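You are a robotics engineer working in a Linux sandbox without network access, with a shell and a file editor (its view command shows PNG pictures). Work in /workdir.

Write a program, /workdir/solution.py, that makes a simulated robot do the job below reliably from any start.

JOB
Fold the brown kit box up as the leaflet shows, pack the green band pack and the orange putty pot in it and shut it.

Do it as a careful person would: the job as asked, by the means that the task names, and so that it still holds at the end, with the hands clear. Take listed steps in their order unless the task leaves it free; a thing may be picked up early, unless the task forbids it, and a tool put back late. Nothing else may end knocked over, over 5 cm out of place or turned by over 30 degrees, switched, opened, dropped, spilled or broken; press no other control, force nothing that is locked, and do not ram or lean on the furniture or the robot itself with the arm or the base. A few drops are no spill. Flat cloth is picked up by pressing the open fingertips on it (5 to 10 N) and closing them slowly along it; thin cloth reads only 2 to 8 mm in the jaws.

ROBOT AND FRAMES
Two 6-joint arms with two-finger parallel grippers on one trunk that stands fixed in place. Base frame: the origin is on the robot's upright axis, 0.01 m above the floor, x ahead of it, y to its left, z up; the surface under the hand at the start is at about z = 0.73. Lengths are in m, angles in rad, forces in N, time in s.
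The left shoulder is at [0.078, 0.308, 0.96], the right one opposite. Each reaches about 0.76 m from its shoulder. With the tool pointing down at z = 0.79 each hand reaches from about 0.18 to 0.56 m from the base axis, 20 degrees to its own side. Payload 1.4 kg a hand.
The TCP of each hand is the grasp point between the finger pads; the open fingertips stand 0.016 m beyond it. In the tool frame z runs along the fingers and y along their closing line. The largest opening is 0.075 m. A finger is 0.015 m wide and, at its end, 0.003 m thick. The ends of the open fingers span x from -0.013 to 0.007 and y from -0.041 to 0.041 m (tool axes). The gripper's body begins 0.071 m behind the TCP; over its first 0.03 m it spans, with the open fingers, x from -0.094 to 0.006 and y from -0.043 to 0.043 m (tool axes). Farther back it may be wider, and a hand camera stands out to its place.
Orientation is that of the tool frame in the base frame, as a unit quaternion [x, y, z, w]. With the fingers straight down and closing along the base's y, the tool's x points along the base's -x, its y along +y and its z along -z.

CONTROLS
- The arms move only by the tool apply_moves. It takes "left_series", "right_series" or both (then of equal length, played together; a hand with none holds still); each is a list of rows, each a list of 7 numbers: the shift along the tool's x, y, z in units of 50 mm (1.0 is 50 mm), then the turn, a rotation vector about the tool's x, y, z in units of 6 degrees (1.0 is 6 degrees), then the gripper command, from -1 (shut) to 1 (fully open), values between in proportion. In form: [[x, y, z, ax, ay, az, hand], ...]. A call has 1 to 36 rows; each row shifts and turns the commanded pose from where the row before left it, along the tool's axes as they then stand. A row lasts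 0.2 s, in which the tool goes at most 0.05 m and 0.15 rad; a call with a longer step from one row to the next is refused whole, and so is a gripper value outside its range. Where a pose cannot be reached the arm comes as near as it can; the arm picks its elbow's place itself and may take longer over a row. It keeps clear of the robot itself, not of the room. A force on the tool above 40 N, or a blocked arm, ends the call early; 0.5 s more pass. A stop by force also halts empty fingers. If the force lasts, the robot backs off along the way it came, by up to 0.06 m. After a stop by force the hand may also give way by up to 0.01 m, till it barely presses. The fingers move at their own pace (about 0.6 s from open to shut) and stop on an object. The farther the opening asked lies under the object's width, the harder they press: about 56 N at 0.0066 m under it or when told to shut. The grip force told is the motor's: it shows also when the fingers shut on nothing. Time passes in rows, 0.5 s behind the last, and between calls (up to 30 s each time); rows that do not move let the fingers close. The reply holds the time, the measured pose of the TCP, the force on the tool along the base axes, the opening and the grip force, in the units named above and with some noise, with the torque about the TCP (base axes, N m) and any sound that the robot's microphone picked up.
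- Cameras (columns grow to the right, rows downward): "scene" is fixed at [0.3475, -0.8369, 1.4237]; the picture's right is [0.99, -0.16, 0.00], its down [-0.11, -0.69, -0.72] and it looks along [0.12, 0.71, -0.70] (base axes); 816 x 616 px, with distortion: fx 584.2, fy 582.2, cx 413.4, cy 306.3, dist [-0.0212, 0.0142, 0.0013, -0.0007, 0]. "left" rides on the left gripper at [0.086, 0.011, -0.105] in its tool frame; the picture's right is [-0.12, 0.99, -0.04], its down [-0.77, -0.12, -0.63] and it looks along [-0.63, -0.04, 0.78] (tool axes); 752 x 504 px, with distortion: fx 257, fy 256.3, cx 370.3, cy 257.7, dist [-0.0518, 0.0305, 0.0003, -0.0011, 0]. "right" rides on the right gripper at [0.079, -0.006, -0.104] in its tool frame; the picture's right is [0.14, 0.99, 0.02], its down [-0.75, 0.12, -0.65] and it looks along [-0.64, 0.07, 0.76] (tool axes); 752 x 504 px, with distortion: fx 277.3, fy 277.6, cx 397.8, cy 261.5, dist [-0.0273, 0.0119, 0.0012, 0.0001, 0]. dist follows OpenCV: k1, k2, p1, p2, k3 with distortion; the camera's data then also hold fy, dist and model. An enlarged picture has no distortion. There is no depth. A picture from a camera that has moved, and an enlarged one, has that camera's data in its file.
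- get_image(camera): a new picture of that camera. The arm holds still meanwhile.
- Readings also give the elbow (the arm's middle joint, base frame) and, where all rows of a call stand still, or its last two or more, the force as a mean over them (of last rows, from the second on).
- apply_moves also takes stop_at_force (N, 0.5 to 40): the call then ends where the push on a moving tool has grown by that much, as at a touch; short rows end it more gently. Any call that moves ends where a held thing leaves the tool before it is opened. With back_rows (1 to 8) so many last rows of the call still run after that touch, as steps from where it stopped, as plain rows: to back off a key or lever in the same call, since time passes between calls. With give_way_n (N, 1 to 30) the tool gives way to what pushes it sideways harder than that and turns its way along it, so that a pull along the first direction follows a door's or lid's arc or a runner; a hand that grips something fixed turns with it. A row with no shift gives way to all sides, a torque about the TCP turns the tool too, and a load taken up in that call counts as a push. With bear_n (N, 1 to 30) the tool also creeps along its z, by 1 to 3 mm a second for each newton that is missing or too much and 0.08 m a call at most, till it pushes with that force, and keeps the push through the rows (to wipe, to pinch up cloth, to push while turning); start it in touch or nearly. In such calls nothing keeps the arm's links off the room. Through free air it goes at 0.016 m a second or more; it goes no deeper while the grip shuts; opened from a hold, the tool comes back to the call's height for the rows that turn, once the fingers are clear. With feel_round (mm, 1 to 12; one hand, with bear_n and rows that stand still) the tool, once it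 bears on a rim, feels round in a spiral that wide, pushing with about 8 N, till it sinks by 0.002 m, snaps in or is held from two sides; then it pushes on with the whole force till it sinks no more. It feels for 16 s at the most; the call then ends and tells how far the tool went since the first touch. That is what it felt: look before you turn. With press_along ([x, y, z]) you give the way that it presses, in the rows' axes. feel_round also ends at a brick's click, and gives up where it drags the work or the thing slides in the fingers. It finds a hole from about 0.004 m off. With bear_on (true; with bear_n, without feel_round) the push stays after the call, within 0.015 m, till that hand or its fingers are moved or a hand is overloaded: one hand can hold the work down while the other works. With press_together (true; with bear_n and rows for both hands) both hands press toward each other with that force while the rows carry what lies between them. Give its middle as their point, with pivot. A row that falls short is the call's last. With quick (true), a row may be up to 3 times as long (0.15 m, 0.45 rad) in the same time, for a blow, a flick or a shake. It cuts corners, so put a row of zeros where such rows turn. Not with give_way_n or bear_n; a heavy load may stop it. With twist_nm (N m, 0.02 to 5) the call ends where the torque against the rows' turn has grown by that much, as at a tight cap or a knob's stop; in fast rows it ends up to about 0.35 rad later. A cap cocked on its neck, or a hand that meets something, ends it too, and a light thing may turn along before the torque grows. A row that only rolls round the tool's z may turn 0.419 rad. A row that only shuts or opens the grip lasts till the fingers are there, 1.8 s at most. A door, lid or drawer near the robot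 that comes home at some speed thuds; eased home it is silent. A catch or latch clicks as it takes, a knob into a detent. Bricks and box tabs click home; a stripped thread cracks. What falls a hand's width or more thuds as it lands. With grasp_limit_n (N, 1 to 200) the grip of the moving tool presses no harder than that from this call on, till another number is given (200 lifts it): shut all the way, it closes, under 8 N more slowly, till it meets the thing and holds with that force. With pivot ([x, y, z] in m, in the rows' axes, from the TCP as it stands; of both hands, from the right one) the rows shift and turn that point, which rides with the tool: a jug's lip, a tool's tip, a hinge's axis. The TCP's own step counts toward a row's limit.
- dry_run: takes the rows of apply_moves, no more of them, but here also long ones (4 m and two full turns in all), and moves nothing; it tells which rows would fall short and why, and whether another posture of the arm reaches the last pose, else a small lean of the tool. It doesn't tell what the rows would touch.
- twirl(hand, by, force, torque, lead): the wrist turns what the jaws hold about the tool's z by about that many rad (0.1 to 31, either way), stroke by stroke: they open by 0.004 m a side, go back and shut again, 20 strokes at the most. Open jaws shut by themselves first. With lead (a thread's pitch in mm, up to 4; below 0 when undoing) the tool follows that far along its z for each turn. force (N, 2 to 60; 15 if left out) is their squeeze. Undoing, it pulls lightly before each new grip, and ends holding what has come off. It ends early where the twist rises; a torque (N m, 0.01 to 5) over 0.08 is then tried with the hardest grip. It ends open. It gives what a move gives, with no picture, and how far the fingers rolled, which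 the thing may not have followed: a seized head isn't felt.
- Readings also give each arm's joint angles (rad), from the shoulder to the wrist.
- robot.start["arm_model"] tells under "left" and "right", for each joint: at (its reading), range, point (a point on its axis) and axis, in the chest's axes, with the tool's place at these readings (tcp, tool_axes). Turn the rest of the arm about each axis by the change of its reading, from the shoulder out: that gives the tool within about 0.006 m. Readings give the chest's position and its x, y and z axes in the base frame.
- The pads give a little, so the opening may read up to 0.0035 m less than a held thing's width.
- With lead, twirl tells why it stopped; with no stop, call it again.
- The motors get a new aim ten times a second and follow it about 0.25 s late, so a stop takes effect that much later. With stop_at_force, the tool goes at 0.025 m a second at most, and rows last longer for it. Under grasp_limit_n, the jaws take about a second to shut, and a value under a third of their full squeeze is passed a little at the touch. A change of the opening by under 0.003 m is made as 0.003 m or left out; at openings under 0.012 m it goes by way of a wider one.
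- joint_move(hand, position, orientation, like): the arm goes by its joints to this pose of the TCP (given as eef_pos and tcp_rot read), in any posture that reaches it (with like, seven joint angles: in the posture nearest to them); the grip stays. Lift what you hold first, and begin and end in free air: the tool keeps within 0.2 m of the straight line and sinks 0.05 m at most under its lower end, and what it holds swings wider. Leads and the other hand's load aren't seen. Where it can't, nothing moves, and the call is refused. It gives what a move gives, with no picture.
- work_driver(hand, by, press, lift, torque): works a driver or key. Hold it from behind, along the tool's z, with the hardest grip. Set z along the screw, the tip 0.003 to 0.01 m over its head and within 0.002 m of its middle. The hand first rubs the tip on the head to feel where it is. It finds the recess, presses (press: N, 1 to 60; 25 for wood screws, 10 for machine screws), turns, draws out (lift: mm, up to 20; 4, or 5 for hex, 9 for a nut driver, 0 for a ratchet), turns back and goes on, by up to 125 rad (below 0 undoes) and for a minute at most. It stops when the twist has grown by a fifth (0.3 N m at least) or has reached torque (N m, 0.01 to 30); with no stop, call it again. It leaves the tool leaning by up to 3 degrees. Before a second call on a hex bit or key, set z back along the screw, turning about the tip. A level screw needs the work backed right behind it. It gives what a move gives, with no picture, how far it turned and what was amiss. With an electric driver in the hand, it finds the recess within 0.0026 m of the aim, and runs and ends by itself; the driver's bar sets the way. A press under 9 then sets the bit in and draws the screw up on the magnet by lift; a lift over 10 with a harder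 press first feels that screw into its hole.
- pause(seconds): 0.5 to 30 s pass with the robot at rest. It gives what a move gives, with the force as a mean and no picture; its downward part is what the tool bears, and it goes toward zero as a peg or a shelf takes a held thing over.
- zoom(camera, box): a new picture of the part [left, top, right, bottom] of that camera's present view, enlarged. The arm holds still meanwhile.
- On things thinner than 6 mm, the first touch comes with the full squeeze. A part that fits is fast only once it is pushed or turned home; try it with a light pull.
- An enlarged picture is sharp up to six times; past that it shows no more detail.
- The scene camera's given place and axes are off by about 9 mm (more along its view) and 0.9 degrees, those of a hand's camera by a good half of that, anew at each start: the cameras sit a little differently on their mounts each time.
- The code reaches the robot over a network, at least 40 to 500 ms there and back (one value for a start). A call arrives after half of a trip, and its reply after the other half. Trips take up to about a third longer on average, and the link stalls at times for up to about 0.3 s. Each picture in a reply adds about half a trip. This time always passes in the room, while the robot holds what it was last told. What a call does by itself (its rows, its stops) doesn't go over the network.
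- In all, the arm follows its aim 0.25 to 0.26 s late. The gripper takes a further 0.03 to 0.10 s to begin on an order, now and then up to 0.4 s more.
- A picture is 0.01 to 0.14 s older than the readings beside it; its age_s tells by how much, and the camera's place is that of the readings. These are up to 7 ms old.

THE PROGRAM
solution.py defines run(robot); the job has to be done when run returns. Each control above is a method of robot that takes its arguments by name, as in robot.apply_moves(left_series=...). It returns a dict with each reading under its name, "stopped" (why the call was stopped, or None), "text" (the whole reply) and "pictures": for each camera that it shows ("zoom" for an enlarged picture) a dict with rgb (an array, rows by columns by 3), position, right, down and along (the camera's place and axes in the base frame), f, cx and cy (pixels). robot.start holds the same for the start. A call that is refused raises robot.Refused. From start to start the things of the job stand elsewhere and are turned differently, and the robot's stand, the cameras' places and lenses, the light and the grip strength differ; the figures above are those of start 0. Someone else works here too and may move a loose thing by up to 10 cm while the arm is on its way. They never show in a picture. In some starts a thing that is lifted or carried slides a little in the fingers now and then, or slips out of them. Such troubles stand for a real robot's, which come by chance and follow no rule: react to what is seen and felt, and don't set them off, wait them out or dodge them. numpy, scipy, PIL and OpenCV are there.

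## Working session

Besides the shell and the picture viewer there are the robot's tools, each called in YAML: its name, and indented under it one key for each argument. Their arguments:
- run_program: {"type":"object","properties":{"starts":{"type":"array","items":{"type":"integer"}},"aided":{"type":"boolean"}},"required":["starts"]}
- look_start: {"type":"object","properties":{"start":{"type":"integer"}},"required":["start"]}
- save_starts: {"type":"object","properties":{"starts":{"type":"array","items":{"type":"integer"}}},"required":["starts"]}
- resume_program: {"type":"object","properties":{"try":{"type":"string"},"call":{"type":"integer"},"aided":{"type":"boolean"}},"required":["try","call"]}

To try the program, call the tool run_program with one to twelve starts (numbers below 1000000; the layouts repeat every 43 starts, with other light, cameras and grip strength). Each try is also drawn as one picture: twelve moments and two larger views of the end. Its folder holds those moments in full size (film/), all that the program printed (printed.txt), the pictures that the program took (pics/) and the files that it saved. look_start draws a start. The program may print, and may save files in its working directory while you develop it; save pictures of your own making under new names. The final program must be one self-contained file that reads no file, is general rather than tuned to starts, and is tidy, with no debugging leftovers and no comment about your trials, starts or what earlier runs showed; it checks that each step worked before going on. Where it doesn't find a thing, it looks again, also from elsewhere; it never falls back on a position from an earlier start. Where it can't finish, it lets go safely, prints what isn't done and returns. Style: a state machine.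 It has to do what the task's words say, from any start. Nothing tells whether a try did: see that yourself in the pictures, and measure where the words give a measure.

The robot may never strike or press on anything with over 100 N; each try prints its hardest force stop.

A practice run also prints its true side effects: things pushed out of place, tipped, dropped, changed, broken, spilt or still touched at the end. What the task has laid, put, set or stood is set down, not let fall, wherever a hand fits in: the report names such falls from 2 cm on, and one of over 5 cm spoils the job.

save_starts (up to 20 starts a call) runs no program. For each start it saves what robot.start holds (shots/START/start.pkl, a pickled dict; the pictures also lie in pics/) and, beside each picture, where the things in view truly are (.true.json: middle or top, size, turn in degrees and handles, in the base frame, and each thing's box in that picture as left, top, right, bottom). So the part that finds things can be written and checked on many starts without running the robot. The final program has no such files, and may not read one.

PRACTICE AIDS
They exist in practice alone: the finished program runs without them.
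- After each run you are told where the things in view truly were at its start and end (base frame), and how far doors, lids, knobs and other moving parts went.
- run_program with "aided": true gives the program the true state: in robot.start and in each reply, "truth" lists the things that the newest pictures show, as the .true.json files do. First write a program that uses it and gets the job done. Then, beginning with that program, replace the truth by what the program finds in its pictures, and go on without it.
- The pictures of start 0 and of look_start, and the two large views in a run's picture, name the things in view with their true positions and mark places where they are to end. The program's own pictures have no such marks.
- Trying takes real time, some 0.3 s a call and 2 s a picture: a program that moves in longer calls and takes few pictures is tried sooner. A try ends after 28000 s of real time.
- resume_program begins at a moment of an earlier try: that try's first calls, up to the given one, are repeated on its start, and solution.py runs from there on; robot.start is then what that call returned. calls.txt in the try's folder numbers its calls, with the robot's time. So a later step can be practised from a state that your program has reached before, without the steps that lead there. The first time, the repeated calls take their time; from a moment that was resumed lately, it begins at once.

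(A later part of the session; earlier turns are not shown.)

run_program:
  starts: [131,146,115,52,149,150,152,153]
  aided: true

```text
start 131: the program ran to its end; ended at 2208 s after 944 calls; force stops 0; side effects: loan shorts was pushed out of place; kit band was dropped, not set down; green band pack was let fall 14 cm into its place; picture: runs/098_start131/film.png
truly, at the start (base frame, m): brown kit box middle [0.436, -0.22, 0.747], turned -158.0 degrees; green band pack middle [0.61, 0.029, 0.764], turned -65.0 degrees; brown kit box inside top [0.436, -0.222, 0.749], turned -158.0 degrees; orange putty pot middle [0.621, -0.087, 0.767], turned -177.0 degrees; blue plug middle [0.227, 0.376, 0.762], turned 93.0 degrees; brown kit box right side middle [0.326, -0.264, 0.747], turned to 0.0 degrees (shut 90.0, open 0.0); red plug middle [0.229, 0.345, 0.762], turned -85.0 degrees; brown kit box right front ear middle [0.286, -0.164, 0.747], turned to 0.3 degrees (shut 90.0, open 0.0); black plug middle [0.231, 0.314, 0.762], turned 93.0 degrees; yellow plug middle [0.233, 0.283, 0.762], turned 93.0 degrees; brown kit box front wall middle [0.396, -0.12, 0.747], turned to 0.1 degrees (shut 90.0, open 0.0); green plug middle [0.235, 0.253, 0.762], turned 93.0 degrees; blue lead middle [0.455, 0.391, 0.758]; brown kit box wall top middle [0.384, -0.092, 0.747], turned to 0.0 degrees (shut 90.0, open 0.0); brown kit box right back ear middle [0.366, -0.364, 0.748], turned to 0.3 degrees (shut 90.0, open 0.0); red lead middle [0.457, 0.36, 0.758]
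truly, at the end (base frame, m): brown kit box middle [0.382, -0.117, 0.747], turned 174.0 degrees; brown kit box inside top [0.382, -0.118, 0.748], turned 174.0 degrees; blue plug middle [0.227, 0.376, 0.762], turned 93.0 degrees; red plug middle [0.229, 0.345, 0.762], turned -85.0 degrees; blue shorts middle [0.411, -0.584, 0.774], its own corners (two of the hem, then the upper outer ends) [[0.359, -0.571, 0.747], [0.398, -0.726, 0.747], [0.495, -0.707, 0.75], [0.504, -0.56, 0.749]], the middle of its top edge [0.441, -0.667, 0.747], 20% lying open; blue lead middle [0.455, 0.391, 0.758]; red lead middle [0.457, 0.36, 0.758]; black lead middle [0.459, 0.328, 0.758]; brown kit box right back ear middle [0.312, -0.188, 0.774], turned to 90.2 degrees (shut 90.0, open 0.0); brown kit box back wall middle [0.374, -0.199, 0.774], turned to 87.7 degrees (shut 90.0, open 0.0); suction unit middle [0.339, 0.171, 0.804], turned -176.0 degrees; electrotherapy board middle [0.463, 0.269, 0.75], turned -176.0 degrees; brown kit box lid middle [0.382, -0.124, 0.799], turned to 93.3 degrees (shut 90.0, open 0.0); brown kit box right lid wing middle [0.297, -0.112, 0.778], turned to 93.5 degrees (shut 90.0, open 0.0); brown kit box right side middle [0.291, -0.107, 0.774], turned to 89.7 degrees (shut 90.0, open 0.0)
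truly, parts that move: brown kit box right side turns from 90 (shut) to 0 (open) degrees: 0 at the start, 0 to 146.6 on the way, 89.7 at the end; brown kit box right front ear turns from 90 (shut) to 0 (open) degrees: 0.3 at the start, -27.9 to 133.8 on the way, 89.6 at the end; brown kit box front wall turns from 90 (shut) to 0 (open) degrees: 0.1 at the start, -0.1 to 92 on the way, 89.5 at the end; brown kit box wall top turns from 90 (shut) to 0 (open) degrees: 0 at the start, -0.3 to 89.2 on the way, 85.6 at the end; brown kit box right back ear turns from 90 (shut) to 0 (open) degrees: 0.3 at the start, -27.9 to 167 on the way, 90.2 at the end; brown kit box inner wall turns from 90 (shut) to 0 (open) degrees: 0 at the start, 0 to 121.8 on the way, 93.6 at the end; brown kit box back wall turns from 90 (shut) to 0 (open) degrees: 0.3 at the start, -2.5 to 90.7 on the way, 87.7 at the end; brown kit box left side turns from 90 (shut) to 0 (open) degrees: -0 at the start, -0 to 142.9 on the way, 89.7 at the end

start 146: the program ran to its end; ended at 1682 s after 735 calls; force stops 0; side effects: none; picture: runs/098_start146/film.png
truly, at the start (base frame, m): brown kit box middle [0.291, -0.082, 0.743], turned 160.0 degrees; green band pack middle [0.578, 0.037, 0.761], turned -101.0 degrees; brown kit box inside top [0.291, -0.084, 0.745], turned 160.0 degrees; orange putty pot middle [0.548, -0.053, 0.764], turned 44.0 degrees; suction unit middle [0.326, 0.251, 0.8], turned 176.0 degrees; brown kit box inner wall middle [0.347, 0.076, 0.743], turned to -0.0 degrees (shut 90.0, open 0.0); brown kit box wall top middle [0.337, 0.048, 0.743], turned to -0.0 degrees (shut 90.0, open 0.0); brown kit box front wall middle [0.327, 0.02, 0.743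], turned to -0.0 degrees (shut 90.0, open 0.0); brown kit box right front ear middle [0.216, 0.059, 0.743], turned to -0.0 degrees (shut 90.0, open 0.0); brown kit box back wall middle [0.255, -0.184, 0.743], turned to -0.0 degrees (shut 90.0, open 0.0); brown kit box left back ear middle [0.366, -0.223, 0.743], turned to 0.0 degrees (shut 90.0, open 0.0); brown kit box left side middle [0.403, -0.122, 0.743], turned to -0.0 degrees (shut 90.0, open 0.0); brown kit box left front ear middle [0.438, -0.02, 0.743], turned to -0.0 degrees (shut 90.0, open 0.0); brown kit box lid middle [0.221, -0.281, 0.743], turned to -0.0 degrees (shut 90.0, open 0.0); brown kit box right side middle [0.18, -0.043, 0.743], turned to -0.0 degrees (shut 90.0, open 0.0); brown kit box left lid wing middle [0.321, -0.32, 0.743], turned to 0.0 degrees (shut 90.0, open 0.0)
truly, at the end (base frame, m): brown kit box middle [0.378, -0.018, 0.743], turned -177.0 degrees; brown kit box inside top [0.378, -0.019, 0.745], turned -177.0 degrees; blue plug middle [0.241, 0.469, 0.759], turned 84.0 degrees; red plug middle [0.239, 0.438, 0.759], turned -93.0 degrees; black plug middle [0.237, 0.407, 0.759], turned 83.0 degrees; blue shorts middle [0.319, -0.555, 0.775], its own corners (two of the hem, then the upper outer ends) [[0.269, -0.543, 0.743], [0.268, -0.663, 0.743], [0.375, -0.683, 0.747], [0.41, -0.535, 0.745]], the middle of its top edge [0.332, -0.635, 0.743], 19% lying open; suction unit middle [0.326, 0.251, 0.8], turned 176.0 degrees; blue lead middle [0.469, 0.455, 0.755]; electrotherapy board middle [0.461, 0.332, 0.747], turned 176.0 degrees
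truly, parts that move: brown kit box inner wall turns from 90 (shut) to 0 (open) degrees: -0 at the start, -0 to 120.1 on the way, 94.1 at the end; brown kit box wall top turns from 90 (shut) to 0 (open) degrees: -0 at the start, -0 to 87.9 on the way, 85.1 at the end; brown kit box front wall turns from 90 (shut) to 0 (open) degrees: -0 at the start, -0 to 92.6 on the way, 89.5 at the end; brown kit box right front ear turns from 90 (shut) to 0 (open) degrees: -0 at the start, -22.8 to 133.5 on the way, 89.6 at the end; brown kit box back wall turns from 90 (shut) to 0 (open) degrees: -0 at the start, -2.5 to 90.8 on the way, 88.3 at the end; brown kit box left back ear turns from 90 (shut) to 0 (open) degrees: 0 at the start, -13.3 to 167 on the way, 97.3 at the end; brown kit box left side turns from 90 (shut) to 0 (open) degrees: -0 at the start, -0 to 141.1 on the way, 89.9 at the end; brown kit box left front ear turns from 90 (shut) to 0 (open) degrees: -0 at the start, -13.4 to 145.1 on the way, 89.6 at the end

start 115: the program ran to its end; ended at 1877 s after 865 calls; force stops 0; side effects: none; picture: runs/098_start115/film.png
truly, at the start (base frame, m): brown kit box middle [0.336, -0.217, 0.733], turned 165.0 degrees; green band pack middle [0.573, 0.031, 0.751], turned 79.0 degrees; brown kit box inside top [0.336, -0.219, 0.735], turned 165.0 degrees; orange putty pot middle [0.536, -0.083, 0.754], turned -72.0 degrees; blue lead middle [0.422, 0.387, 0.744]; red lead middle [0.424, 0.356, 0.744]; black lead middle [0.425, 0.324, 0.744]; brown kit box back wall middle [0.308, -0.322, 0.733], turned to -0.0 degrees (shut 90.0, open 0.0); brown kit box right side middle [0.222, -0.187, 0.733], turned to 0.0 degrees (shut 90.0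, open 0.0); yellow lead middle [0.426, 0.294, 0.744]; brown kit box front wall middle [0.365, -0.113, 0.733], turned to -0.0 degrees (shut 90.0, open 0.0); brown kit box left side middle [0.451, -0.248, 0.733], turned to 0.0 degrees (shut 90.0, open 0.0); brown kit box right back ear middle [0.194, -0.291, 0.733], turned to 0.0 degrees (shut 90.0, open 0.0); green lead middle [0.426, 0.263, 0.744]; brown kit box left back ear middle [0.422, -0.352, 0.733], turned to 0.0 degrees (shut 90.0, open 0.0); brown kit box wall top middle [0.372, -0.084, 0.733], turned to -0.0 degrees (shut 90.0, open 0.0)
truly, at the end (base frame, m): brown kit box middle [0.386, -0.1, 0.733], turned -176.0 degrees; brown kit box inside top [0.387, -0.102, 0.735], turned -176.0 degrees; blue shorts middle [0.364, -0.632, 0.764], its own corners (two of the hem, then the upper outer ends) [[0.312, -0.624, 0.733], [0.322, -0.744, 0.733], [0.431, -0.754, 0.736], [0.452, -0.604, 0.735]], the middle of its top edge [0.384, -0.71, 0.733], 19% lying open; blue lead middle [0.422, 0.387, 0.744]; red lead middle [0.424, 0.356, 0.744]; black lead middle [0.425, 0.324, 0.744]; yellow lead middle [0.426, 0.294, 0.744]; green lead middle [0.426, 0.263, 0.744]; electrotherapy board middle [0.426, 0.265, 0.737], turned -179.0 degrees; suction unit middle [0.298, 0.171, 0.79], turned -179.0 degrees; brown kit box right back ear middle [0.33, -0.183, 0.759], turned to 89.5 degrees (shut 90.0, open 0.0); brown kit box back wall middle [0.393, -0.183, 0.76], turned to 87.8 degrees (shut 90.0, open 0.0); brown kit box right lid wing middle [0.301, -0.111, 0.762], turned to 92.7 degrees (shut 90.0, open 0.0); brown kit box right side middle [0.295, -0.107, 0.76], turned to 90.4 degrees (shut 90.0, open 0.0); brown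 kit box lid middle [0.387, -0.107, 0.783], turned to 94.7 degrees (shut 90.0, open 0.0)
truly, parts that move: brown kit box back wall turns from 90 (shut) to 0 (open) degrees: -0 at the start, -1.5 to 90.6 on the way, 87.8 at the end; brown kit box right side turns from 90 (shut) to 0 (open) degrees: 0 at the start, 0 to 147.4 on the way, 90.4 at the end; brown kit box front wall turns from 90 (shut) to 0 (open) degrees: -0 at the start, -0.9 to 93.8 on the way, 89.5 at the end; brown kit box left side turns from 90 (shut) to 0 (open) degrees: 0 at the start, 0 to 142.2 on the way, 89.7 at the end; brown kit box right back ear turns from 90 (shut) to 0 (open) degrees: 0 at the start, -30.3 to 159.7 on the way, 89.5 at the end; brown kit box left back ear turns from 90 (shut) to 0 (open) degrees: 0 at the start, -16.6 to 163.8 on the way, 89.6 at the end; brown kit box wall top turns from 90 (shut) to 0 (open) degrees: -0 at the start, -0.2 to 95.7 on the way, 89.4 at the end; brown kit box right front ear turns from 90 (shut) to 0 (open) degrees: -0 at the start, -30.3 to 119.2 on the way, 89.6 at the end

start 52: the program ran to its end; ended at 1822 s after 864 calls; force stops 0; side effects: none; picture: runs/098_start52/film.png
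truly, at the start (base frame, m): brown kit box middle [0.403, -0.193, 0.745], turned -178.0 degrees; green band pack middle [0.657, 0.011, 0.762], turned -90.0 degrees; brown kit box inside top [0.403, -0.195, 0.746], turned -178.0 degrees; orange putty pot middle [0.635, -0.112, 0.765], turned -140.0 degrees; blue plug middle [0.31, 0.4, 0.76], turned 86.0 degrees; red plug middle [0.308, 0.369, 0.76], turned -92.0 degrees; black plug middle [0.307, 0.338, 0.76], turned 86.0 degrees; yellow plug middle [0.305, 0.307, 0.76], turned 86.0 degrees; brown kit box back wall middle [0.406, -0.302, 0.745], turned to 0.0 degrees (shut 90.0, open 0.0); brown kit box right back ear middle [0.288, -0.304, 0.745], turned to -0.0 degrees (shut 90.0, open 0.0); brown kit box lid middle [0.408, -0.404, 0.746], turned to 0.5 degrees (shut 90.0, open 0.0); green plug middle [0.303, 0.276, 0.76], turned 86.0 degrees; brown kit box right lid wing middle [0.301, -0.411, 0.746], turned to -0.0 degrees (shut 90.0, open 0.0); brown kit box right side middle [0.284, -0.197, 0.745], turned to 0.0 degrees (shut 90.0, open 0.0); brown kit box left back ear middle [0.523, -0.298, 0.745], turned to -0.0 degrees (shut 90.0, open 0.0); brown kit box left lid wing middle [0.516, -0.405, 0.746], turned to -0.0 degrees (shut 90.0, open 0.0)
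truly, at the end (base frame, m): brown kit box middle [0.397, -0.102, 0.745], turned -178.0 degrees; brown kit box inside top [0.397, -0.104, 0.746], turned -178.0 degrees; blue shorts middle [0.399, -0.628, 0.776], its own corners (two of the hem, then the upper outer ends) [[0.349, -0.609, 0.745], [0.344, -0.735, 0.745], [0.45, -0.758, 0.748], [0.492, -0.616, 0.746]], the middle of its top edge [0.408, -0.708, 0.745], 18% lying open; blue lead middle [0.538, 0.387, 0.756]; red lead middle [0.537, 0.356, 0.756]; suction unit middle [0.397, 0.183, 0.802], turned 177.0 degrees; brown kit box right back ear middle [0.338, -0.183, 0.772], turned to 90.4 degrees (shut 90.0, open 0.0); brown kit box back wall middle [0.401, -0.185, 0.772], turned to 88.2 degrees (shut 90.0, open 0.0); electrotherapy board middle [0.532, 0.265, 0.748], turned 177.0 degrees; brown kit box right lid wing middle [0.312, -0.11, 0.774], turned to 93.5 degrees (shut 90.0, open 0.0); brown kit box right side middle [0.305, -0.106, 0.772], turned to 89.7 degrees (shut 90.0, open 0.0); brown kit box lid middle [0.397, -0.109, 0.795], turned to 94.2 degrees (shut 90.0, open 0.0)
truly, parts that move: brown kit box back wall turns from 90 (shut) to 0 (open) degrees: 0 at the start, -5.3 to 90.5 on the way, 88.2 at the end; brown kit box right back ear turns from 90 (shut) to 0 (open) degrees: -0 at the start, -21.3 to 157.5 on the way, 90.4 at the end; brown kit box lid turns from 90 (shut) to 0 (open) degrees: 0.5 at the start, -1.6 to 94.2 on the way, 94.2 at the end; brown kit box right lid wing turns from 90 (shut) to 0 (open) degrees: -0 at the start, -0 to 160.7 on the way, 93.5 at the end; brown kit box right side turns from 90 (shut) to 0 (open) degrees: 0 at the start, 0 to 143.9 on the way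, 89.7 at the end; brown kit box left back ear turns from 90 (shut) to 0 (open) degrees: -0 at the start, -23.7 to 159.1 on the way, 89.5 at the end; brown kit box left lid wing turns from 90 (shut) to 0 (open) degrees: -0 at the start, -0 to 164.1 on the way, 97.7 at the end; brown kit box lid flap turns from 90 (shut) to 0 (open) degrees: 0.1 at the start, -1.2 to 121.1 on the way, 85.7 at the end

start 149: the program ran to its end; ended at 1746 s after 808 calls; force stops 0; side effects: none; picture: runs/098_start149/film.png
truly, at the start (base frame, m): brown kit box middle [0.463, -0.063, 0.75], turned -180.0 degrees; green band pack middle [0.707, 0.067, 0.767], turned -116.0 degrees; brown kit box inside top [0.463, -0.065, 0.751], turned -180.0 degrees; orange putty pot middle [0.655, -0.039, 0.77], turned -157.0 degrees; brown kit box right back ear middle [0.345, -0.171, 0.75], turned to 0.0 degrees (shut 90.0, open 0.0); brown kit box right lid wing middle [0.355, -0.278, 0.75], turned to 0.0 degrees (shut 90.0, open 0.0); brown kit box right front ear middle [0.345, 0.044, 0.75], turned to -0.0 degrees (shut 90.0, open 0.0); brown kit box back wall middle [0.463, -0.171, 0.75], turned to -0.0 degrees (shut 90.0, open 0.0); brown kit box right side middle [0.345, -0.063, 0.75], turned to 0.0 degrees (shut 90.0, open 0.0); brown kit box lid middle [0.463, -0.274, 0.75], turned to 0.0 degrees (shut 90.0, open 0.0); suction unit middle [0.483, 0.254, 0.807], turned 174.0 degrees; brown kit box inner wall middle [0.463, 0.104, 0.75], turned to -0.0 degrees (shut 90.0, open 0.0); brown kit box wall top middle [0.463, 0.075, 0.75], turned to -0.0 degrees (shut 90.0, open 0.0); brown kit box front wall middle [0.463, 0.045, 0.75], turned to -0.0 degrees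 (shut 90.0, open 0.0); green plug middle [0.393, 0.352, 0.765], turned 84.0 degrees; brown kit box lid flap middle [0.463, -0.373, 0.75], turned to 0.0 degrees (shut 90.0, open 0.0)
truly, at the end (base frame, m): brown kit box middle [0.395, -0.03, 0.75], turned -178.0 degrees; brown kit box inside top [0.395, -0.032, 0.751], turned -178.0 degrees; blue plug middle [0.406, 0.475, 0.766], turned 82.0 degrees; red plug middle [0.403, 0.444, 0.766], turned -96.0 degrees; black plug middle [0.4, 0.414, 0.766], turned 82.0 degrees; yellow plug middle [0.397, 0.383, 0.766], turned -88.0 degrees; blue shorts middle [0.443, -0.551, 0.781], its own corners (two of the hem, then the upper outer ends) [[0.393, -0.537, 0.75], [0.387, -0.656, 0.75], [0.494, -0.681, 0.753], [0.535, -0.535, 0.752]], the middle of its top edge [0.453, -0.631, 0.75], 19% lying open; suction unit middle [0.483, 0.254, 0.807], turned 174.0 degrees; blue lead middle [0.634, 0.452, 0.761]; red lead middle [0.631, 0.421, 0.761]; brown kit box right back ear middle [0.336, -0.11, 0.776], turned to 90.7 degrees (shut 90.0, open 0.0); electrotherapy board middle [0.621, 0.33, 0.753], turned 174.0 degrees
truly, parts that move: brown kit box right back ear turns from 90 (shut) to 0 (open) degrees: 0 at the start, -20.8 to 163.1 on the way, 90.7 at the end; brown kit box right lid wing turns from 90 (shut) to 0 (open) degrees: 0 at the start, 0 to 160.7 on the way, 93.5 at the end; brown kit box right front ear turns from 90 (shut) to 0 (open) degrees: -0 at the start, -20.9 to 136.1 on the way, 89.6 at the end; brown kit box back wall turns from 90 (shut) to 0 (open) degrees: -0 at the start, -1.5 to 90.6 on the way, 87.7 at the end; brown kit box right side turns from 90 (shut) to 0 (open) degrees: 0 at the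 start, 0 to 143.7 on the way, 90.6 at the end; brown kit box lid turns from 90 (shut) to 0 (open) degrees: 0 at the start, -0.1 to 93 on the way, 92.6 at the end; brown kit box inner wall turns from 90 (shut) to 0 (open) degrees: -0 at the start, -0 to 122.6 on the way, 102.8 at the end; brown kit box wall top turns from 90 (shut) to 0 (open) degrees: -0 at the start, -0.2 to 80.4 on the way, 76.2 at the end

start 150: the program ran to its end; ended at 1760 s after 818 calls; force stops 0; side effects: none; picture: runs/098_start150/film.png
truly, at the start (base frame, m): brown kit box middle [0.416, -0.194, 0.749], turned 165.0 degrees; green band pack middle [0.657, 0.032, 0.766], turned 102.0 degrees; brown kit box inside top [0.416, -0.196, 0.75], turned 165.0 degrees; orange putty pot middle [0.638, -0.063, 0.769], turned -100.0 degrees; brown kit box right side middle [0.302, -0.164, 0.749], turned to 0.0 degrees (shut 90.0, open 0.0); brown kit box right back ear middle [0.274, -0.267, 0.749], turned to 0.0 degrees (shut 90.0, open 0.0); brown kit box back wall middle [0.388, -0.299, 0.749], turned to -0.0 degrees (shut 90.0, open 0.0); blue plug middle [0.309, 0.395, 0.764], turned 89.0 degrees; red plug middle [0.309, 0.364, 0.764], turned -89.0 degrees; black plug middle [0.309, 0.333, 0.764], turned 89.0 degrees; yellow plug middle [0.309, 0.302, 0.764], turned 89.0 degrees; brown kit box right front ear middle [0.33, -0.06, 0.749], turned to -0.0 degrees (shut 90.0, open 0.0); brown kit box right lid wing middle [0.256, -0.374, 0.749], turned to 0.0 degrees (shut 90.0, open 0.0); brown kit box lid middle [0.361, -0.398, 0.749], turned to 0.0 degrees (shut 90.0, open 0.0); brown kit box front wall middle [0.444, -0.09, 0.749], turned to -0.0 degrees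 (shut 90.0, open 0.0); green plug middle [0.309, 0.271, 0.764], turned 90.0 degrees
truly, at the end (base frame, m): brown kit box middle [0.387, -0.11, 0.749], turned -178.0 degrees; brown kit box inside top [0.387, -0.111, 0.75], turned -178.0 degrees; blue plug middle [0.309, 0.395, 0.764], turned 89.0 degrees; blue shorts middle [0.448, -0.622, 0.78], its own corners (two of the hem, then the upper outer ends) [[0.397, -0.614, 0.749], [0.404, -0.733, 0.749], [0.512, -0.746, 0.752], [0.538, -0.597, 0.751]], the middle of its top edge [0.466, -0.701, 0.749], 19% lying open; brown kit box right back ear middle [0.328, -0.19, 0.775], turned to 90.0 degrees (shut 90.0, open 0.0); blue lead middle [0.538, 0.394, 0.76]; suction unit middle [0.407, 0.183, 0.806], turned 180.0 degrees; brown kit box back wall middle [0.39, -0.192, 0.776], turned to 87.8 degrees (shut 90.0, open 0.0); brown kit box left back ear middle [0.452, -0.186, 0.776], turned to 89.5 degrees (shut 90.0, open 0.0); brown kit box right lid wing middle [0.3, -0.118, 0.779], turned to 90.1 degrees (shut 90.0, open 0.0); electrotherapy board middle [0.538, 0.272, 0.752], turned 180.0 degrees; brown kit box right side middle [0.295, -0.113, 0.776], turned to 90.3 degrees (shut 90.0, open 0.0); brown kit box lid middle [0.387, -0.117, 0.799], turned to 94.4 degrees (shut 90.0, open 0.0)
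truly, parts that move: brown kit box right side turns from 90 (shut) to 0 (open) degrees: 0 at the start, 0 to 147.7 on the way, 90.3 at the end; brown kit box right back ear turns from 90 (shut) to 0 (open) degrees: 0 at the start, -29 to 158.7 on the way, 90 at the end; brown kit box back wall turns from 90 (shut) to 0 (open) degrees: -0 at the start, -2 to 90.5 on the way, 87.8 at the end; brown kit box right front ear turns from 90 (shut) to 0 (open) degrees: -0 at the start, -31.6 to 123.6 on the way, 89.6 at the end; brown kit box right lid wing turns from 90 (shut) to 0 (open) degrees: 0 at the start, 0 to 154.3 on the way, 90.1 at the end; brown kit box lid turns from 90 (shut) to 0 (open) degrees: 0 at the start, -0.3 to 94.7 on the way, 94.4 at the end; brown kit box front wall turns from 90 (shut) to 0 (open) degrees: -0 at the start, -0.7 to 93.2 on the way, 89.5 at the end; brown kit box left side turns from 90 (shut) to 0 (open) degrees: 0 at the start, 0 to 144.6 on the way, 89.7 at the end

start 152: the program ran to its end; ended at 2048 s after 917 calls; force stops 0; side effects: none; picture: runs/098_start152/film.png
truly, at the start (base frame, m): brown kit box middle [0.419, -0.172, 0.75], turned -155.0 degrees; green band pack middle [0.706, -0.01, 0.767], turned 31.0 degrees; brown kit box inside top [0.42, -0.173, 0.751], turned -155.0 degrees; orange putty pot middle [0.675, -0.155, 0.77], turned 4.0 degrees; blue plug middle [0.328, 0.366, 0.765], turned 88.0 degrees; red plug middle [0.328, 0.335, 0.765], turned -90.0 degrees; brown kit box right side middle [0.312, -0.221, 0.75], turned to -0.0 degrees (shut 90.0, open 0.0); black plug middle [0.328, 0.304, 0.765], turned 88.0 degrees; brown kit box right back ear middle [0.357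, -0.319, 0.75], turned to 0.0 degrees (shut 90.0, open 0.0); yellow plug middle [0.327, 0.273, 0.765], turned 88.0 degrees; brown kit box right front ear middle [0.267, -0.123, 0.75], turned to -0.0 degrees (shut 90.0, open 0.0); green plug middle [0.327, 0.242, 0.765], turned 89.0 degrees; brown kit box back wall middle [0.465, -0.27, 0.75], turned to -0.0 degrees (shut 90.0, open 0.0); brown kit box right lid wing middle [0.412, -0.412, 0.75], turned to 0.0 degrees (shut 90.0, open 0.0); brown kit box front wall middle [0.374, -0.073, 0.75], turned to -0.0 degrees (shut 90.0, open 0.0); brown kit box wall top middle [0.362, -0.046, 0.75], turned to -0.0 degrees (shut 90.0, open 0.0)
truly, at the end (base frame, m): brown kit box middle [0.393, -0.139, 0.75], turned 174.0 degrees; blue plug middle [0.328, 0.366, 0.765], turned 88.0 degrees; blue shorts middle [0.459, -0.652, 0.781], its own corners (two of the hem, then the upper outer ends) [[0.408, -0.643, 0.749], [0.414, -0.762, 0.749], [0.522, -0.777, 0.753], [0.549, -0.628, 0.751]], the middle of its top edge [0.477, -0.731, 0.749], 19% lying open; brown kit box right back ear middle [0.323, -0.21, 0.776], turned to 89.8 degrees (shut 90.0, open 0.0); brown kit box back wall middle [0.384, -0.221, 0.776], turned to 87.8 degrees (shut 90.0, open 0.0); brown kit box lid middle [0.392, -0.146, 0.8], turned to 94.2 degrees (shut 90.0, open 0.0); brown kit box right lid wing middle [0.307, -0.134, 0.779], turned to 93.1 degrees (shut 90.0, open 0.0); blue lead middle [0.557, 0.364, 0.761]; brown kit box right side middle [0.302, -0.129, 0.776], turned to 89.7 degrees (shut 90.0, open 0.0); red lead middle [0.557, 0.332, 0.761]; suction unit middle [0.425, 0.153, 0.807], turned 179.0 degrees; black lead middle [0.557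, 0.301, 0.761]; brown kit box left lid wing middle [0.477, -0.152, 0.78], turned to 96.6 degrees (shut 90.0, open 0.0); yellow lead middle [0.556, 0.271, 0.761]; brown kit box left side middle [0.484, -0.148, 0.776], turned to 90.2 degrees (shut 90.0, open 0.0)
truly, parts that move: brown kit box right side turns from 90 (shut) to 0 (open) degrees: -0 at the start, -0 to 148.1 on the way, 89.7 at the end; brown kit box right back ear turns from 90 (shut) to 0 (open) degrees: 0 at the start, -33.6 to 155.1 on the way, 89.8 at the end; brown kit box right front ear turns from 90 (shut) to 0 (open) degrees: -0 at the start, -33.7 to 133.6 on the way, 89.6 at the end; brown kit box back wall turns from 90 (shut) to 0 (open) degrees: -0 at the start, -1.5 to 90.5 on the way, 87.8 at the end; brown kit box right lid wing turns from 90 (shut) to 0 (open) degrees: 0 at the start, 0 to 161 on the way, 93.1 at the end; brown kit box front wall turns from 90 (shut) to 0 (open) degrees: -0 at the start, -0.1 to 91.8 on the way, 89.6 at the end; brown kit box wall top turns from 90 (shut) to 0 (open) degrees: -0 at the start, -0.1 to 83.1 on the way, 79.2 at the end; brown kit box lid turns from 90 (shut) to 0 (open) degrees: 0 at the start, -0.5 to 94.7 on the way, 94.2 at the end

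start 153: the program ran to its end; ended at 1599 s after 747 calls; force stops 0; side effects: none; picture: runs/098_start153/film.png
truly, at the start (base frame, m): brown kit box middle [0.333, -0.166, 0.732], turned 177.0 degrees; green band pack middle [0.601, -0.022, 0.75], turned 75.0 degrees; brown kit box inside top [0.333, -0.168, 0.734], turned 177.0 degrees; orange putty pot middle [0.573, -0.145, 0.753], turned 165.0 degrees; suction unit middle [0.36, 0.153, 0.789], turned 179.0 degrees; brown kit box inner wall middle [0.341, 0.001, 0.732], turned to -0.0 degrees (shut 90.0, open 0.0); brown kit box wall top middle [0.339, -0.028, 0.732], turned to -0.0 degrees (shut 90.0, open 0.0); brown kit box front wall middle [0.338, -0.058, 0.732], turned to -0.0 degrees (shut 90.0, open 0.0); brown kit box right front ear middle [0.22, -0.053, 0.732], turned to -0.0 degrees (shut 90.0, open 0.0); brown kit box back wall middle [0.328, -0.274, 0.732], turned to -0.0 degrees (shut 90.0, open 0.0); brown kit box left front ear middle [0.456, -0.064, 0.732], turned to -0.0 degrees (shut 90.0, open 0.0); brown kit box right back ear middle [0.21, -0.268, 0.732], turned to 0.0 degrees (shut 90.0, open 0.0); brown kit box right side middle [0.215, -0.161, 0.732], turned to -0.0 degrees (shut 90.0, open 0.0); yellow plug middle [0.263, 0.274, 0.748], turned 88.0 degrees; brown kit box lid middle [0.323, -0.377, 0.732], turned to 0.0 degrees (shut 90.0, open 0.0); brown kit box left back ear middle [0.446, -0.279, 0.732], turned to 0.0 degrees (shut 90.0, open 0.0)
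truly, at the end (base frame, m): brown kit box middle [0.38, -0.127, 0.732], turned -177.0 degrees; blue plug middle [0.265, 0.366, 0.748], turned 88.0 degrees; red plug middle [0.265, 0.335, 0.748], turned -90.0 degrees; black plug middle [0.264, 0.305, 0.748], turned 88.0 degrees; yellow plug middle [0.263, 0.274, 0.748], turned 88.0 degrees; blue shorts middle [0.388, -0.653, 0.764], its own corners (two of the hem, then the upper outer ends) [[0.337, -0.643, 0.732], [0.341, -0.763, 0.732], [0.449, -0.778, 0.736], [0.478, -0.629, 0.734]], the middle of its top edge [0.405, -0.732, 0.732], 19% lying open; brown kit box right back ear middle [0.322, -0.208, 0.759], turned to 89.5 degrees (shut 90.0, open 0.0); blue lead middle [0.494, 0.362, 0.744]; brown kit box back wall middle [0.384, -0.209, 0.759], turned to 88.2 degrees (shut 90.0, open 0.0); suction unit middle [0.36, 0.153, 0.789], turned 179.0 degrees; brown kit box right lid wing middle [0.295, -0.135, 0.761], turned to 93.8 degrees (shut 90.0, open 0.0); brown kit box right side middle [0.288, -0.131, 0.759], turned to 89.7 degrees (shut 90.0, open 0.0); brown kit box lid middle [0.38, -0.133, 0.782], turned to 94.3 degrees (shut 90.0, open 0.0); electrotherapy board middle [0.492, 0.24, 0.736], turned 179.0 degrees
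truly, parts that move: brown kit box inner wall turns from 90 (shut) to 0 (open) degrees: -0 at the start, -0 to 122.4 on the way, 97.5 at the end; brown kit box wall top turns from 90 (shut) to 0 (open) degrees: -0 at the start, -0.3 to 85 on the way, 81.7 at the end; brown kit box front wall turns from 90 (shut) to 0 (open) degrees: -0 at the start, -0 to 93.1 on the way, 89.5 at the end; brown kit box right front ear turns from 90 (shut) to 0 (open) degrees: -0 at the start, -36.7 to 122.6 on the way, 89.6 at the end; brown kit box back wall turns from 90 (shut) to 0 (open) degrees: -0 at the start, -1.4 to 90.5 on the way, 88.2 at the end; brown kit box left front ear turns from 90 (shut) to 0 (open) degrees: -0 at the start, -26.8 to 153.7 on the way, 89.6 at the end; brown kit box right back ear turns from 90 (shut) to 0 (open) degrees: 0 at the start, -36.6 to 153.8 on the way, 89.5 at the end; brown kit box right side turns from 90 (shut) to 0 (open) degrees: -0 at the start, -0 to 148.8 on the way, 89.7 at the end
```

```bash
cd /workdir; ./S 098 2>&1 | cut -c1-220 | head -70; python3 tmp/pp.py 098 | cut -c1-200
```

```text
52 sides@20 uncover@71 sides@105 ears@167 front@268 back_ears@398 wings@405 back@604 pack@664 [#751 green band pack is no longer where it wa] shut@784 check@818 shut@828 check@847 None@856 
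115 sides@21 ears@141 [#226 a move was cut short] front@308 back_ears@430 wings@437 back@581 pack@645 [#684 green band pack is no longer where it wa] [#739 green band pack is no longer where it wa] shut@775 check@815 shu
131 sides@21 ears@175 [#261 left arm finds no free way] front@307 back_ears@426 wings@433 back@618 pack@677 [#740 green band pack has slipped out of jaws] [#759 green band pack is no longer where it wa] [#782 green band 
146 sides@20 ears@135 front@245 back_ears@363 wings@369 back@519 pack@585 shut@655 check@692 shut@700 check@720 None@727 
149 sides@19 ears@152 front@252 back_ears@376 wings@382 back@543 pack@600 shut@723 check@764 shut@772 check@792 None@799 
150 sides@21 ears@131 front@248 back_ears@366 wings@373 back@595 pack@652 shut@735 check@772 shut@782 check@801 None@810 
152 sides@21 ears@169 front@291 back_ears@414 wings@421 back@602 pack@666 [#731 green band pack is no longer where it wa] [#753 green band pack is no longer where it wa] [#774 green band pack is no longer where it wa] [#
153 sides@21 ears@136 front@257 back_ears@375 wings@382 back@538 pack@603 shut@665 check@701 shut@711 check@730 None@739 
098:52 94 98 o r rm9 40,-3,-0 ->38,1 seen61,40 true66,29 | g r rm-4 -25,-10,-52 ->-26,-10 seen75,65 true76,62 | g r rm4 -36,-6,-86 ->-39,-9 seen65,61 true65,60 182
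098:115 93 93 o r rm14 -39,-2,-3 ->-39,-1 seen63,31 true67,29 | g l rm6 32,6,-72 ->35,-5 seen72,60 true72,59 | g r rm5 34,4,-76 ->35,-5 seen71,60 true72,60 | g r rm6 33,3,-78 ->29,3 seen63,55 true62,5
098:131 94 97 o r rm11 40,-1,-0 ->38,1 seen71,29 true66,29 | g l rm7 -31,6,-94 ->-52,16 seen74,69 true76,66 183
098:146 93 91 o r rm13 39,-1,0 ->34,5 seen69,30 true62,33 |  | g r rm5 -32,11,90 ->-35,8 seen58,61 true58,58 | g l rm7 -32,6,-93 ->-31,-6 seen58,56 true56,57 182
098:149 94 93 o r rm5 -30,4,20 ->-34,2 seen52,36 true62,30 | g l rm2 40,1,-83 ->37,5 seen65,61 true65,57 | g l rm2 38,-7,-104 ->36,6 seen64,61 true64,58 | g l rm1 36,-6,-104 ->34,-7 seen68,61 true68,6
098:150 90 95 o r rm8 40,-4,0 ->41,-4 seen71,31 true69,32 | g r rm1 -27,-5,-62 ->-29,-0 seen74,64 true75,55 | g l rm8 -31,7,-93 ->-32,5 seen58,55 true59,56 183
098:152 94 97 o r rm9 39,-1,2 ->38,2 seen69,31 true66,30 |  | g r rm1 -26,-6,-67 ->-26,-5 seen66,64 true67,60 | g r rm6 -34,-4,95 ->-32,4 seen74,57 true72,59 | g r rm8 -32,-6,95 ->-35,-3 seen63,53 tru
098:153 94 94  | o r rm12 40,-2,2 ->39,0 seen72,29 true67,28 | g r rm1 -28,-4,-63 ->-30,-4 seen73,63 true74,59 | g r rm6 -31,7,86 ->-31,8 seen60,61 true58,60 182
```

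View /workdir/runs/098_start131/film.png

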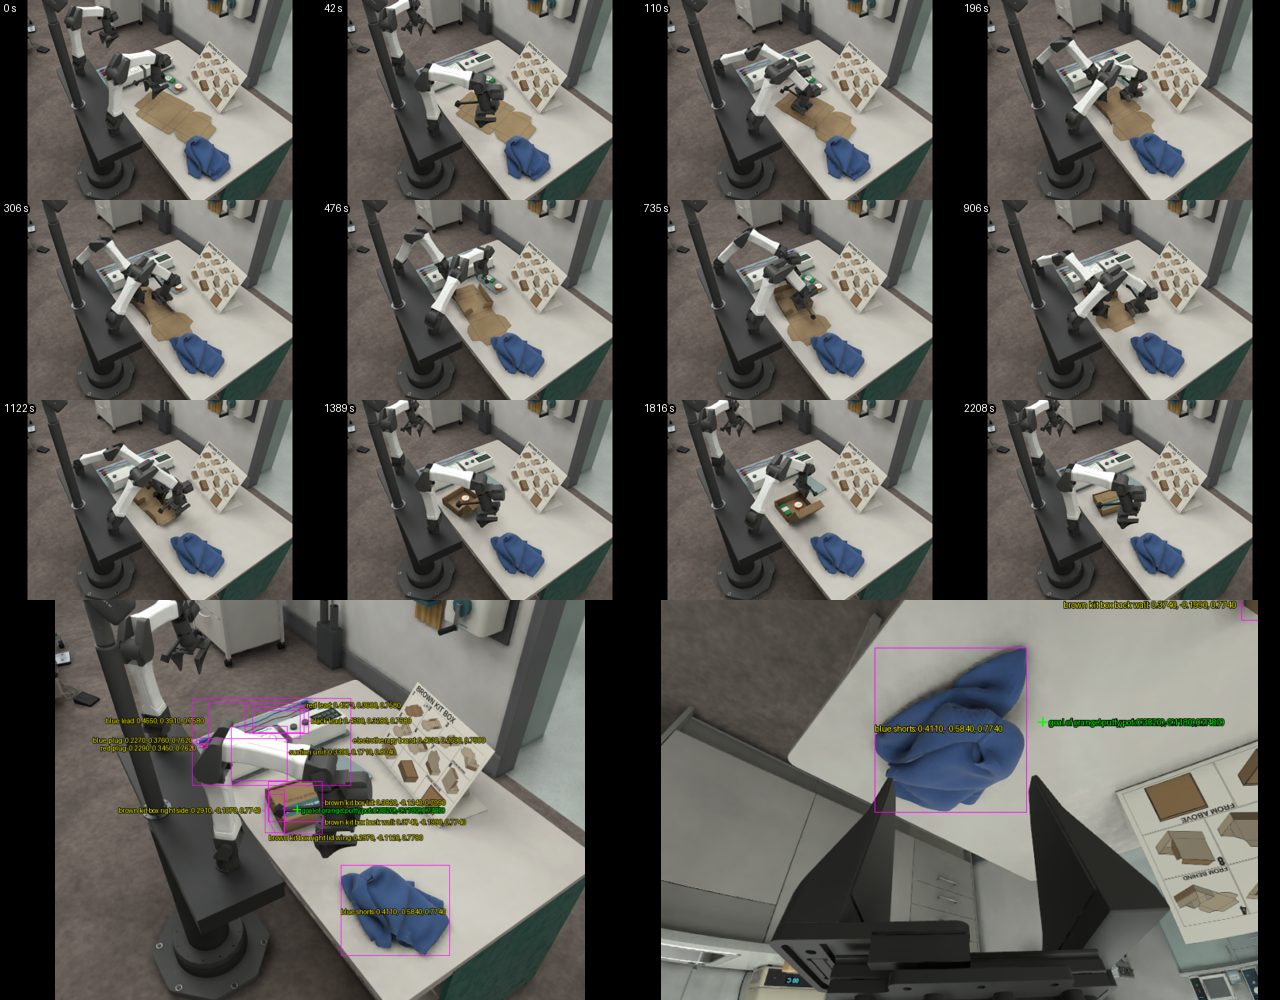

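```bash
cd /workdir && grep -n SHORTS runs/098_start131/log.txt | cut -c1-170; grep SHORTS runs/097_start131/log.txt | cut -c1-170; awk -F'[# ]' '$2>=700 && $2<=830' runs/098_start131/log.txt | grep -v "stand \[" | cut -c1-190 | head -110
```

```text
489:#695 fit r 0.77 [381. -64.] 3 d [ 3. -3.  0.] -1  rim=81/86 inner=98/94 SHORTS [-23.  45.]
#700 item orang 1.0 [424. -63. 748.] 0 [416. -57. 761.] -177.0 0
#700 stowed orang [ 8.4 36. ]
#702 roomiest 12.5 5 Peer
#704 item green 0.8 [617.  34. 754.] 115 [610.  30. 764.] -65.0 0
#704 planned Take right green e0 s[-0. 85.] t-9 l34 r-8 a-3 g73
#704 planned Put right -33,9 y93 l17 r1 [35.4  9.8  8.9]
#704 planned Nudge left v34 t19 l42
#706 item green 1.0 [617.  33. 755.] 115 [610.  30. 764.] -65.0 0
#710 t1368.9 left tip [246.   86.8  29.5] lag [-0.1  2.3  2.8] F [-2.9  0.5 10. ] gap 0.0 36.3 tilt [-37.7  -3.7]
#712 CK pack t1378
#712 roomiest 11.7 5 Peer
#714 item green 0.53 [543.  -8. 755.] 146 [545.  -3. 764.] -57.0 0
#714 roomiest 14.4 5 Peer
#717 roomiest 9.8 9 Peer
#719 roomiest 11.2 7 Peer
#721 item green 0.6 [541.  -1. 745.] 111 [545.  -3. 764.] -57.0 0
#721 roomiest 45.0 4 Peer
#723 item green 1.0 [551.  -4. 750.] 122 [545.  -3. 764.] -57.0 0
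#723 planned Take left green e180 s[0. 0.] t15 l25 r5 a0 g75
#723 planned Put left -32,7 y-94 l26 r-1 [35.2 13.5  8.4]
#727 item green 1.0 [553.  -3. 756.] 123 [545.  -3. 764.] -57.0 0
#734 t1427.1 left tip [176.7  53.    9.2] lag [-1.6  3.9  2.3] F [ 1.8 -2.1  8.9] gap 74.8 0.1 tilt [-20.1  13.9]
#735 t1430.1 left tip [180.5  51.9  11.3] lag [ 2.1  2.6 -0.4] F [-2.3  1.5  2. ] gap 51.3 11.3 tilt [-20.8  14.3]
#736 CK pack t1431
#736 roomiest 7.0 3 Put left -31,6 y-94 l27 r-0 [38.  14.5  7.3]
#737 TEXT stopped in row 19 (left hand): the held thing left the tool; the commanded pose is now the measured one ['heard: thud', 'stopped in row 19 (left hand): the held thing left the tool
#740 TROUBLE the green band pack has slipped out of the jaws
#742 roomiest 11.9 2 Peer
#745 roomiest 62.2 5 Peer
#748 fit lr 0.82 [343. -84.] 15 d [ 9. -5. -0.] 0  rim=81/86 inner=98/94
#748 item green 0.65 [297. -80. 748.] 92
#748 roomiest 52.1 6 Peer
#750 item green 0.87 [289. -79. 748.] 105 [280. -77. 757.] -74.0 180
#750 roomiest 17.3 1 Grip right far at0 f-1 p-0 g0
#752 fit r 0.67 [342. -84.] 15 d [ 8. -5. -0.] 0  rim=81/86 inner=98/94
#753 t1518.0 right tip [91.4 -0.5 26.6] lag [-0.1 -0.3  0.6] F [3.8 1.5 2. ] gap 2.3 32.9 tilt [-0.2  0.5]
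#754 t1520.8 left tip [ 71.7 559.1 237.5] lag [ 0.6  1.8 -0.1] F [3.4 1.1 1.2] gap 75.1 0.0 tilt [-11.9  -5.1]
#754 t1520.8 right tip [ 107.1 -113.7   25.8] lag [-2.2 -0.4 -2.5] F [ 4.2  1.4 -2.9] gap 2.3 32.5 tilt [0.4 0.5]
#757 fit rs 0.78 [ 380. -169.] 2 d [ 5. -5. -0.] 0  rim=81/86 inner=98/94
#757 planned Take right green e0 s[0. 0.] t5 l1 r1 a0 g70
#757 planned Put right -35,7 y-88 l4 r-1 [33.2 13.6  9.4]
#759 item green 0.53 [327. -89. 749.] 94 [ 322. -151.  757.] -86.0 180
#759 TROUBLE the green band pack is no longer where it was
#762 roomiest 19.8 4 Peer
#767 roomiest 64.1 2 Peer
#769 fit lr 0.82 [ 381. -168.] 2 d [ 6. -4. -1.] 0  rim=80/86 inner=98/94
#769 item green 0.67 [ 337. -172.  770.] 89
#769 roomiest 56.0 2 Peer
#771 item green 1.0 [ 329. -155.  747.] 94 [ 322. -151.  757.] -86.0 180
#771 roomiest 18.8 1 Grip right far at-0 f-1 p1 g0
#773 fit r 0.71 [ 380. -168.] 2 d [ 5. -4. -1.] 0  rim=80/86 inner=98/94
#774 t1601.6 right tip [91.9  1.  27.2] lag [0.5 0.8 1.2] F [3.4 2.3 3.1] gap 2.3 29.6 tilt [ 0.2 -0.7]
#775 t1604.3 left tip [-85.2 645.7 238.7] lag [ 1.9 -0.1  0.1] F [2.3 2.3 2.1] gap 75.1 0.1 tilt [-10.9  -7.6]
#775 t1604.3 right tip [ 92.7 -69.3  27.4] lag [-0.8  1.8 -0.9] F [5.7 3.2 0. ] gap 2.3 30.4 tilt [ 0.4 -0.4]
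#778 fit rs 0.76 [ 383. -238.] 2 d [ 5. -5. -1.] 0  rim=80/86 inner=98/94
#778 planned Take left green e180 s[0. 0.] t-1 l40 r1 a-19 g68
#778 planned Put left -33,1 y-92 l35 r1 [36.7 26.1 10. ]
#782 TROUBLE the green band pack is no longer where it was
#785 roomiest 12.0 6 Peer
#790 roomiest 51.9 3 Peer
#792 fit lr 0.80 [ 384. -235.] 2 d [ 6. -2. -1.] 0  rim=80/86 inner=98/94
#792 item green 0.64 [ 331. -223.  748.] 94
#792 roomiest 53.5 3 Peer
#794 item green 1.0 [ 331. -222.  747.] 93 [ 325. -220.  757.] -86.0 180
#794 roomiest 11.1 2 Grip right far at-0 f-1 p5 g0
#796 fit r 0.69 [ 383. -236.] 2 d [ 5. -3. -1.] 0  rim=81/86 inner=98/94
#797 t1691.8 right tip [93.3  1.2 26.8] lag [1.8 0.7 0.8] F [-0.6  0.1  0.8] gap 2.3 33.3 tilt [ 0.2 -4.9]
#798 t1696.6 left tip [-88.4 713.9 237.1] lag [ 1.1  0.5 -1. ] F [2.6 1.  1.1] gap 75.1 0.1 tilt [-10.7  -7.7]
#798 t1696.6 right tip [ 78.4 228.9  28.6] lag [2.7 2.5 0.9] F [-6.8 -5.7 -0.5] gap 2.3 33.0 tilt [ 0.1 -5.5]
#801 fit rs 0.76 [362. -10.] 4 d [ 4.  1. -0.] 0  rim=81/86 inner=98/94
#801 planned Take right green e0 s[0. 0.] t-1 l49 r0 a-29 g68
#801 planned Put right -33,11 y89 l12 r1 [38.2  8.3  8.7]
#804 TROUBLE the green band pack is no longer where it was
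#806 roomiest 23.1 4 Peer
#809 roomiest 47.1 3 Peer
#812 fit lr 0.65 [363. -13.] 3 d [ 5. -2. -1.] -1  rim=80/86 inner=98/94
#812 item green 0.76 [310.  -1. 748.] 96
#814 roomiest 52.7 4 Peer
#817 item green 0.87 [303.  -1. 745.] 96 [304.   0. 757.] -84.0 180
#817 roomiest 10.7 2 Grip right far at-8 f-1 p7 g0
#822 fit r 0.61 [363. -14.] 3 d [ 5. -3. -0.] -1  rim=81/86 inner=98/94
#823 t1811.7 right tip [93.8  8.9 28.1] lag [2.4 0.7 2.2] F [-3.4 -3.1  0.1] gap 2.3 32.7 tilt [-0.1 -7.4]
#824 t1815.5 left tip [-67.5 493.5 237.3] lag [-0.   0.8 -2. ] F [ 0.4 -0.8 -3.3] gap 75.1 0.1 tilt [-9.7 -7.4]
#824 t1815.5 right tip [ 103.9 -152.3   26.2] lag [-0.3 -1.3 -2.2] F [5.6 2.7 0. ] gap 2.3 32.8 tilt [ 0.3 -6.8]
#827 fit rs 0.79 [ 384. -169.] 2 d [ 6. -3. -1.] -1  rim=81/86 inner=98/94
#827 planned Take right green e0 s[0. 0.] t-0 l-0 r-0 a0 g68
#827 planned Put right -34,9 y-91 l3 r-1 [36.5 11.9  9.1]
#829 TROUBLE the green band pack is no longer where it was
```

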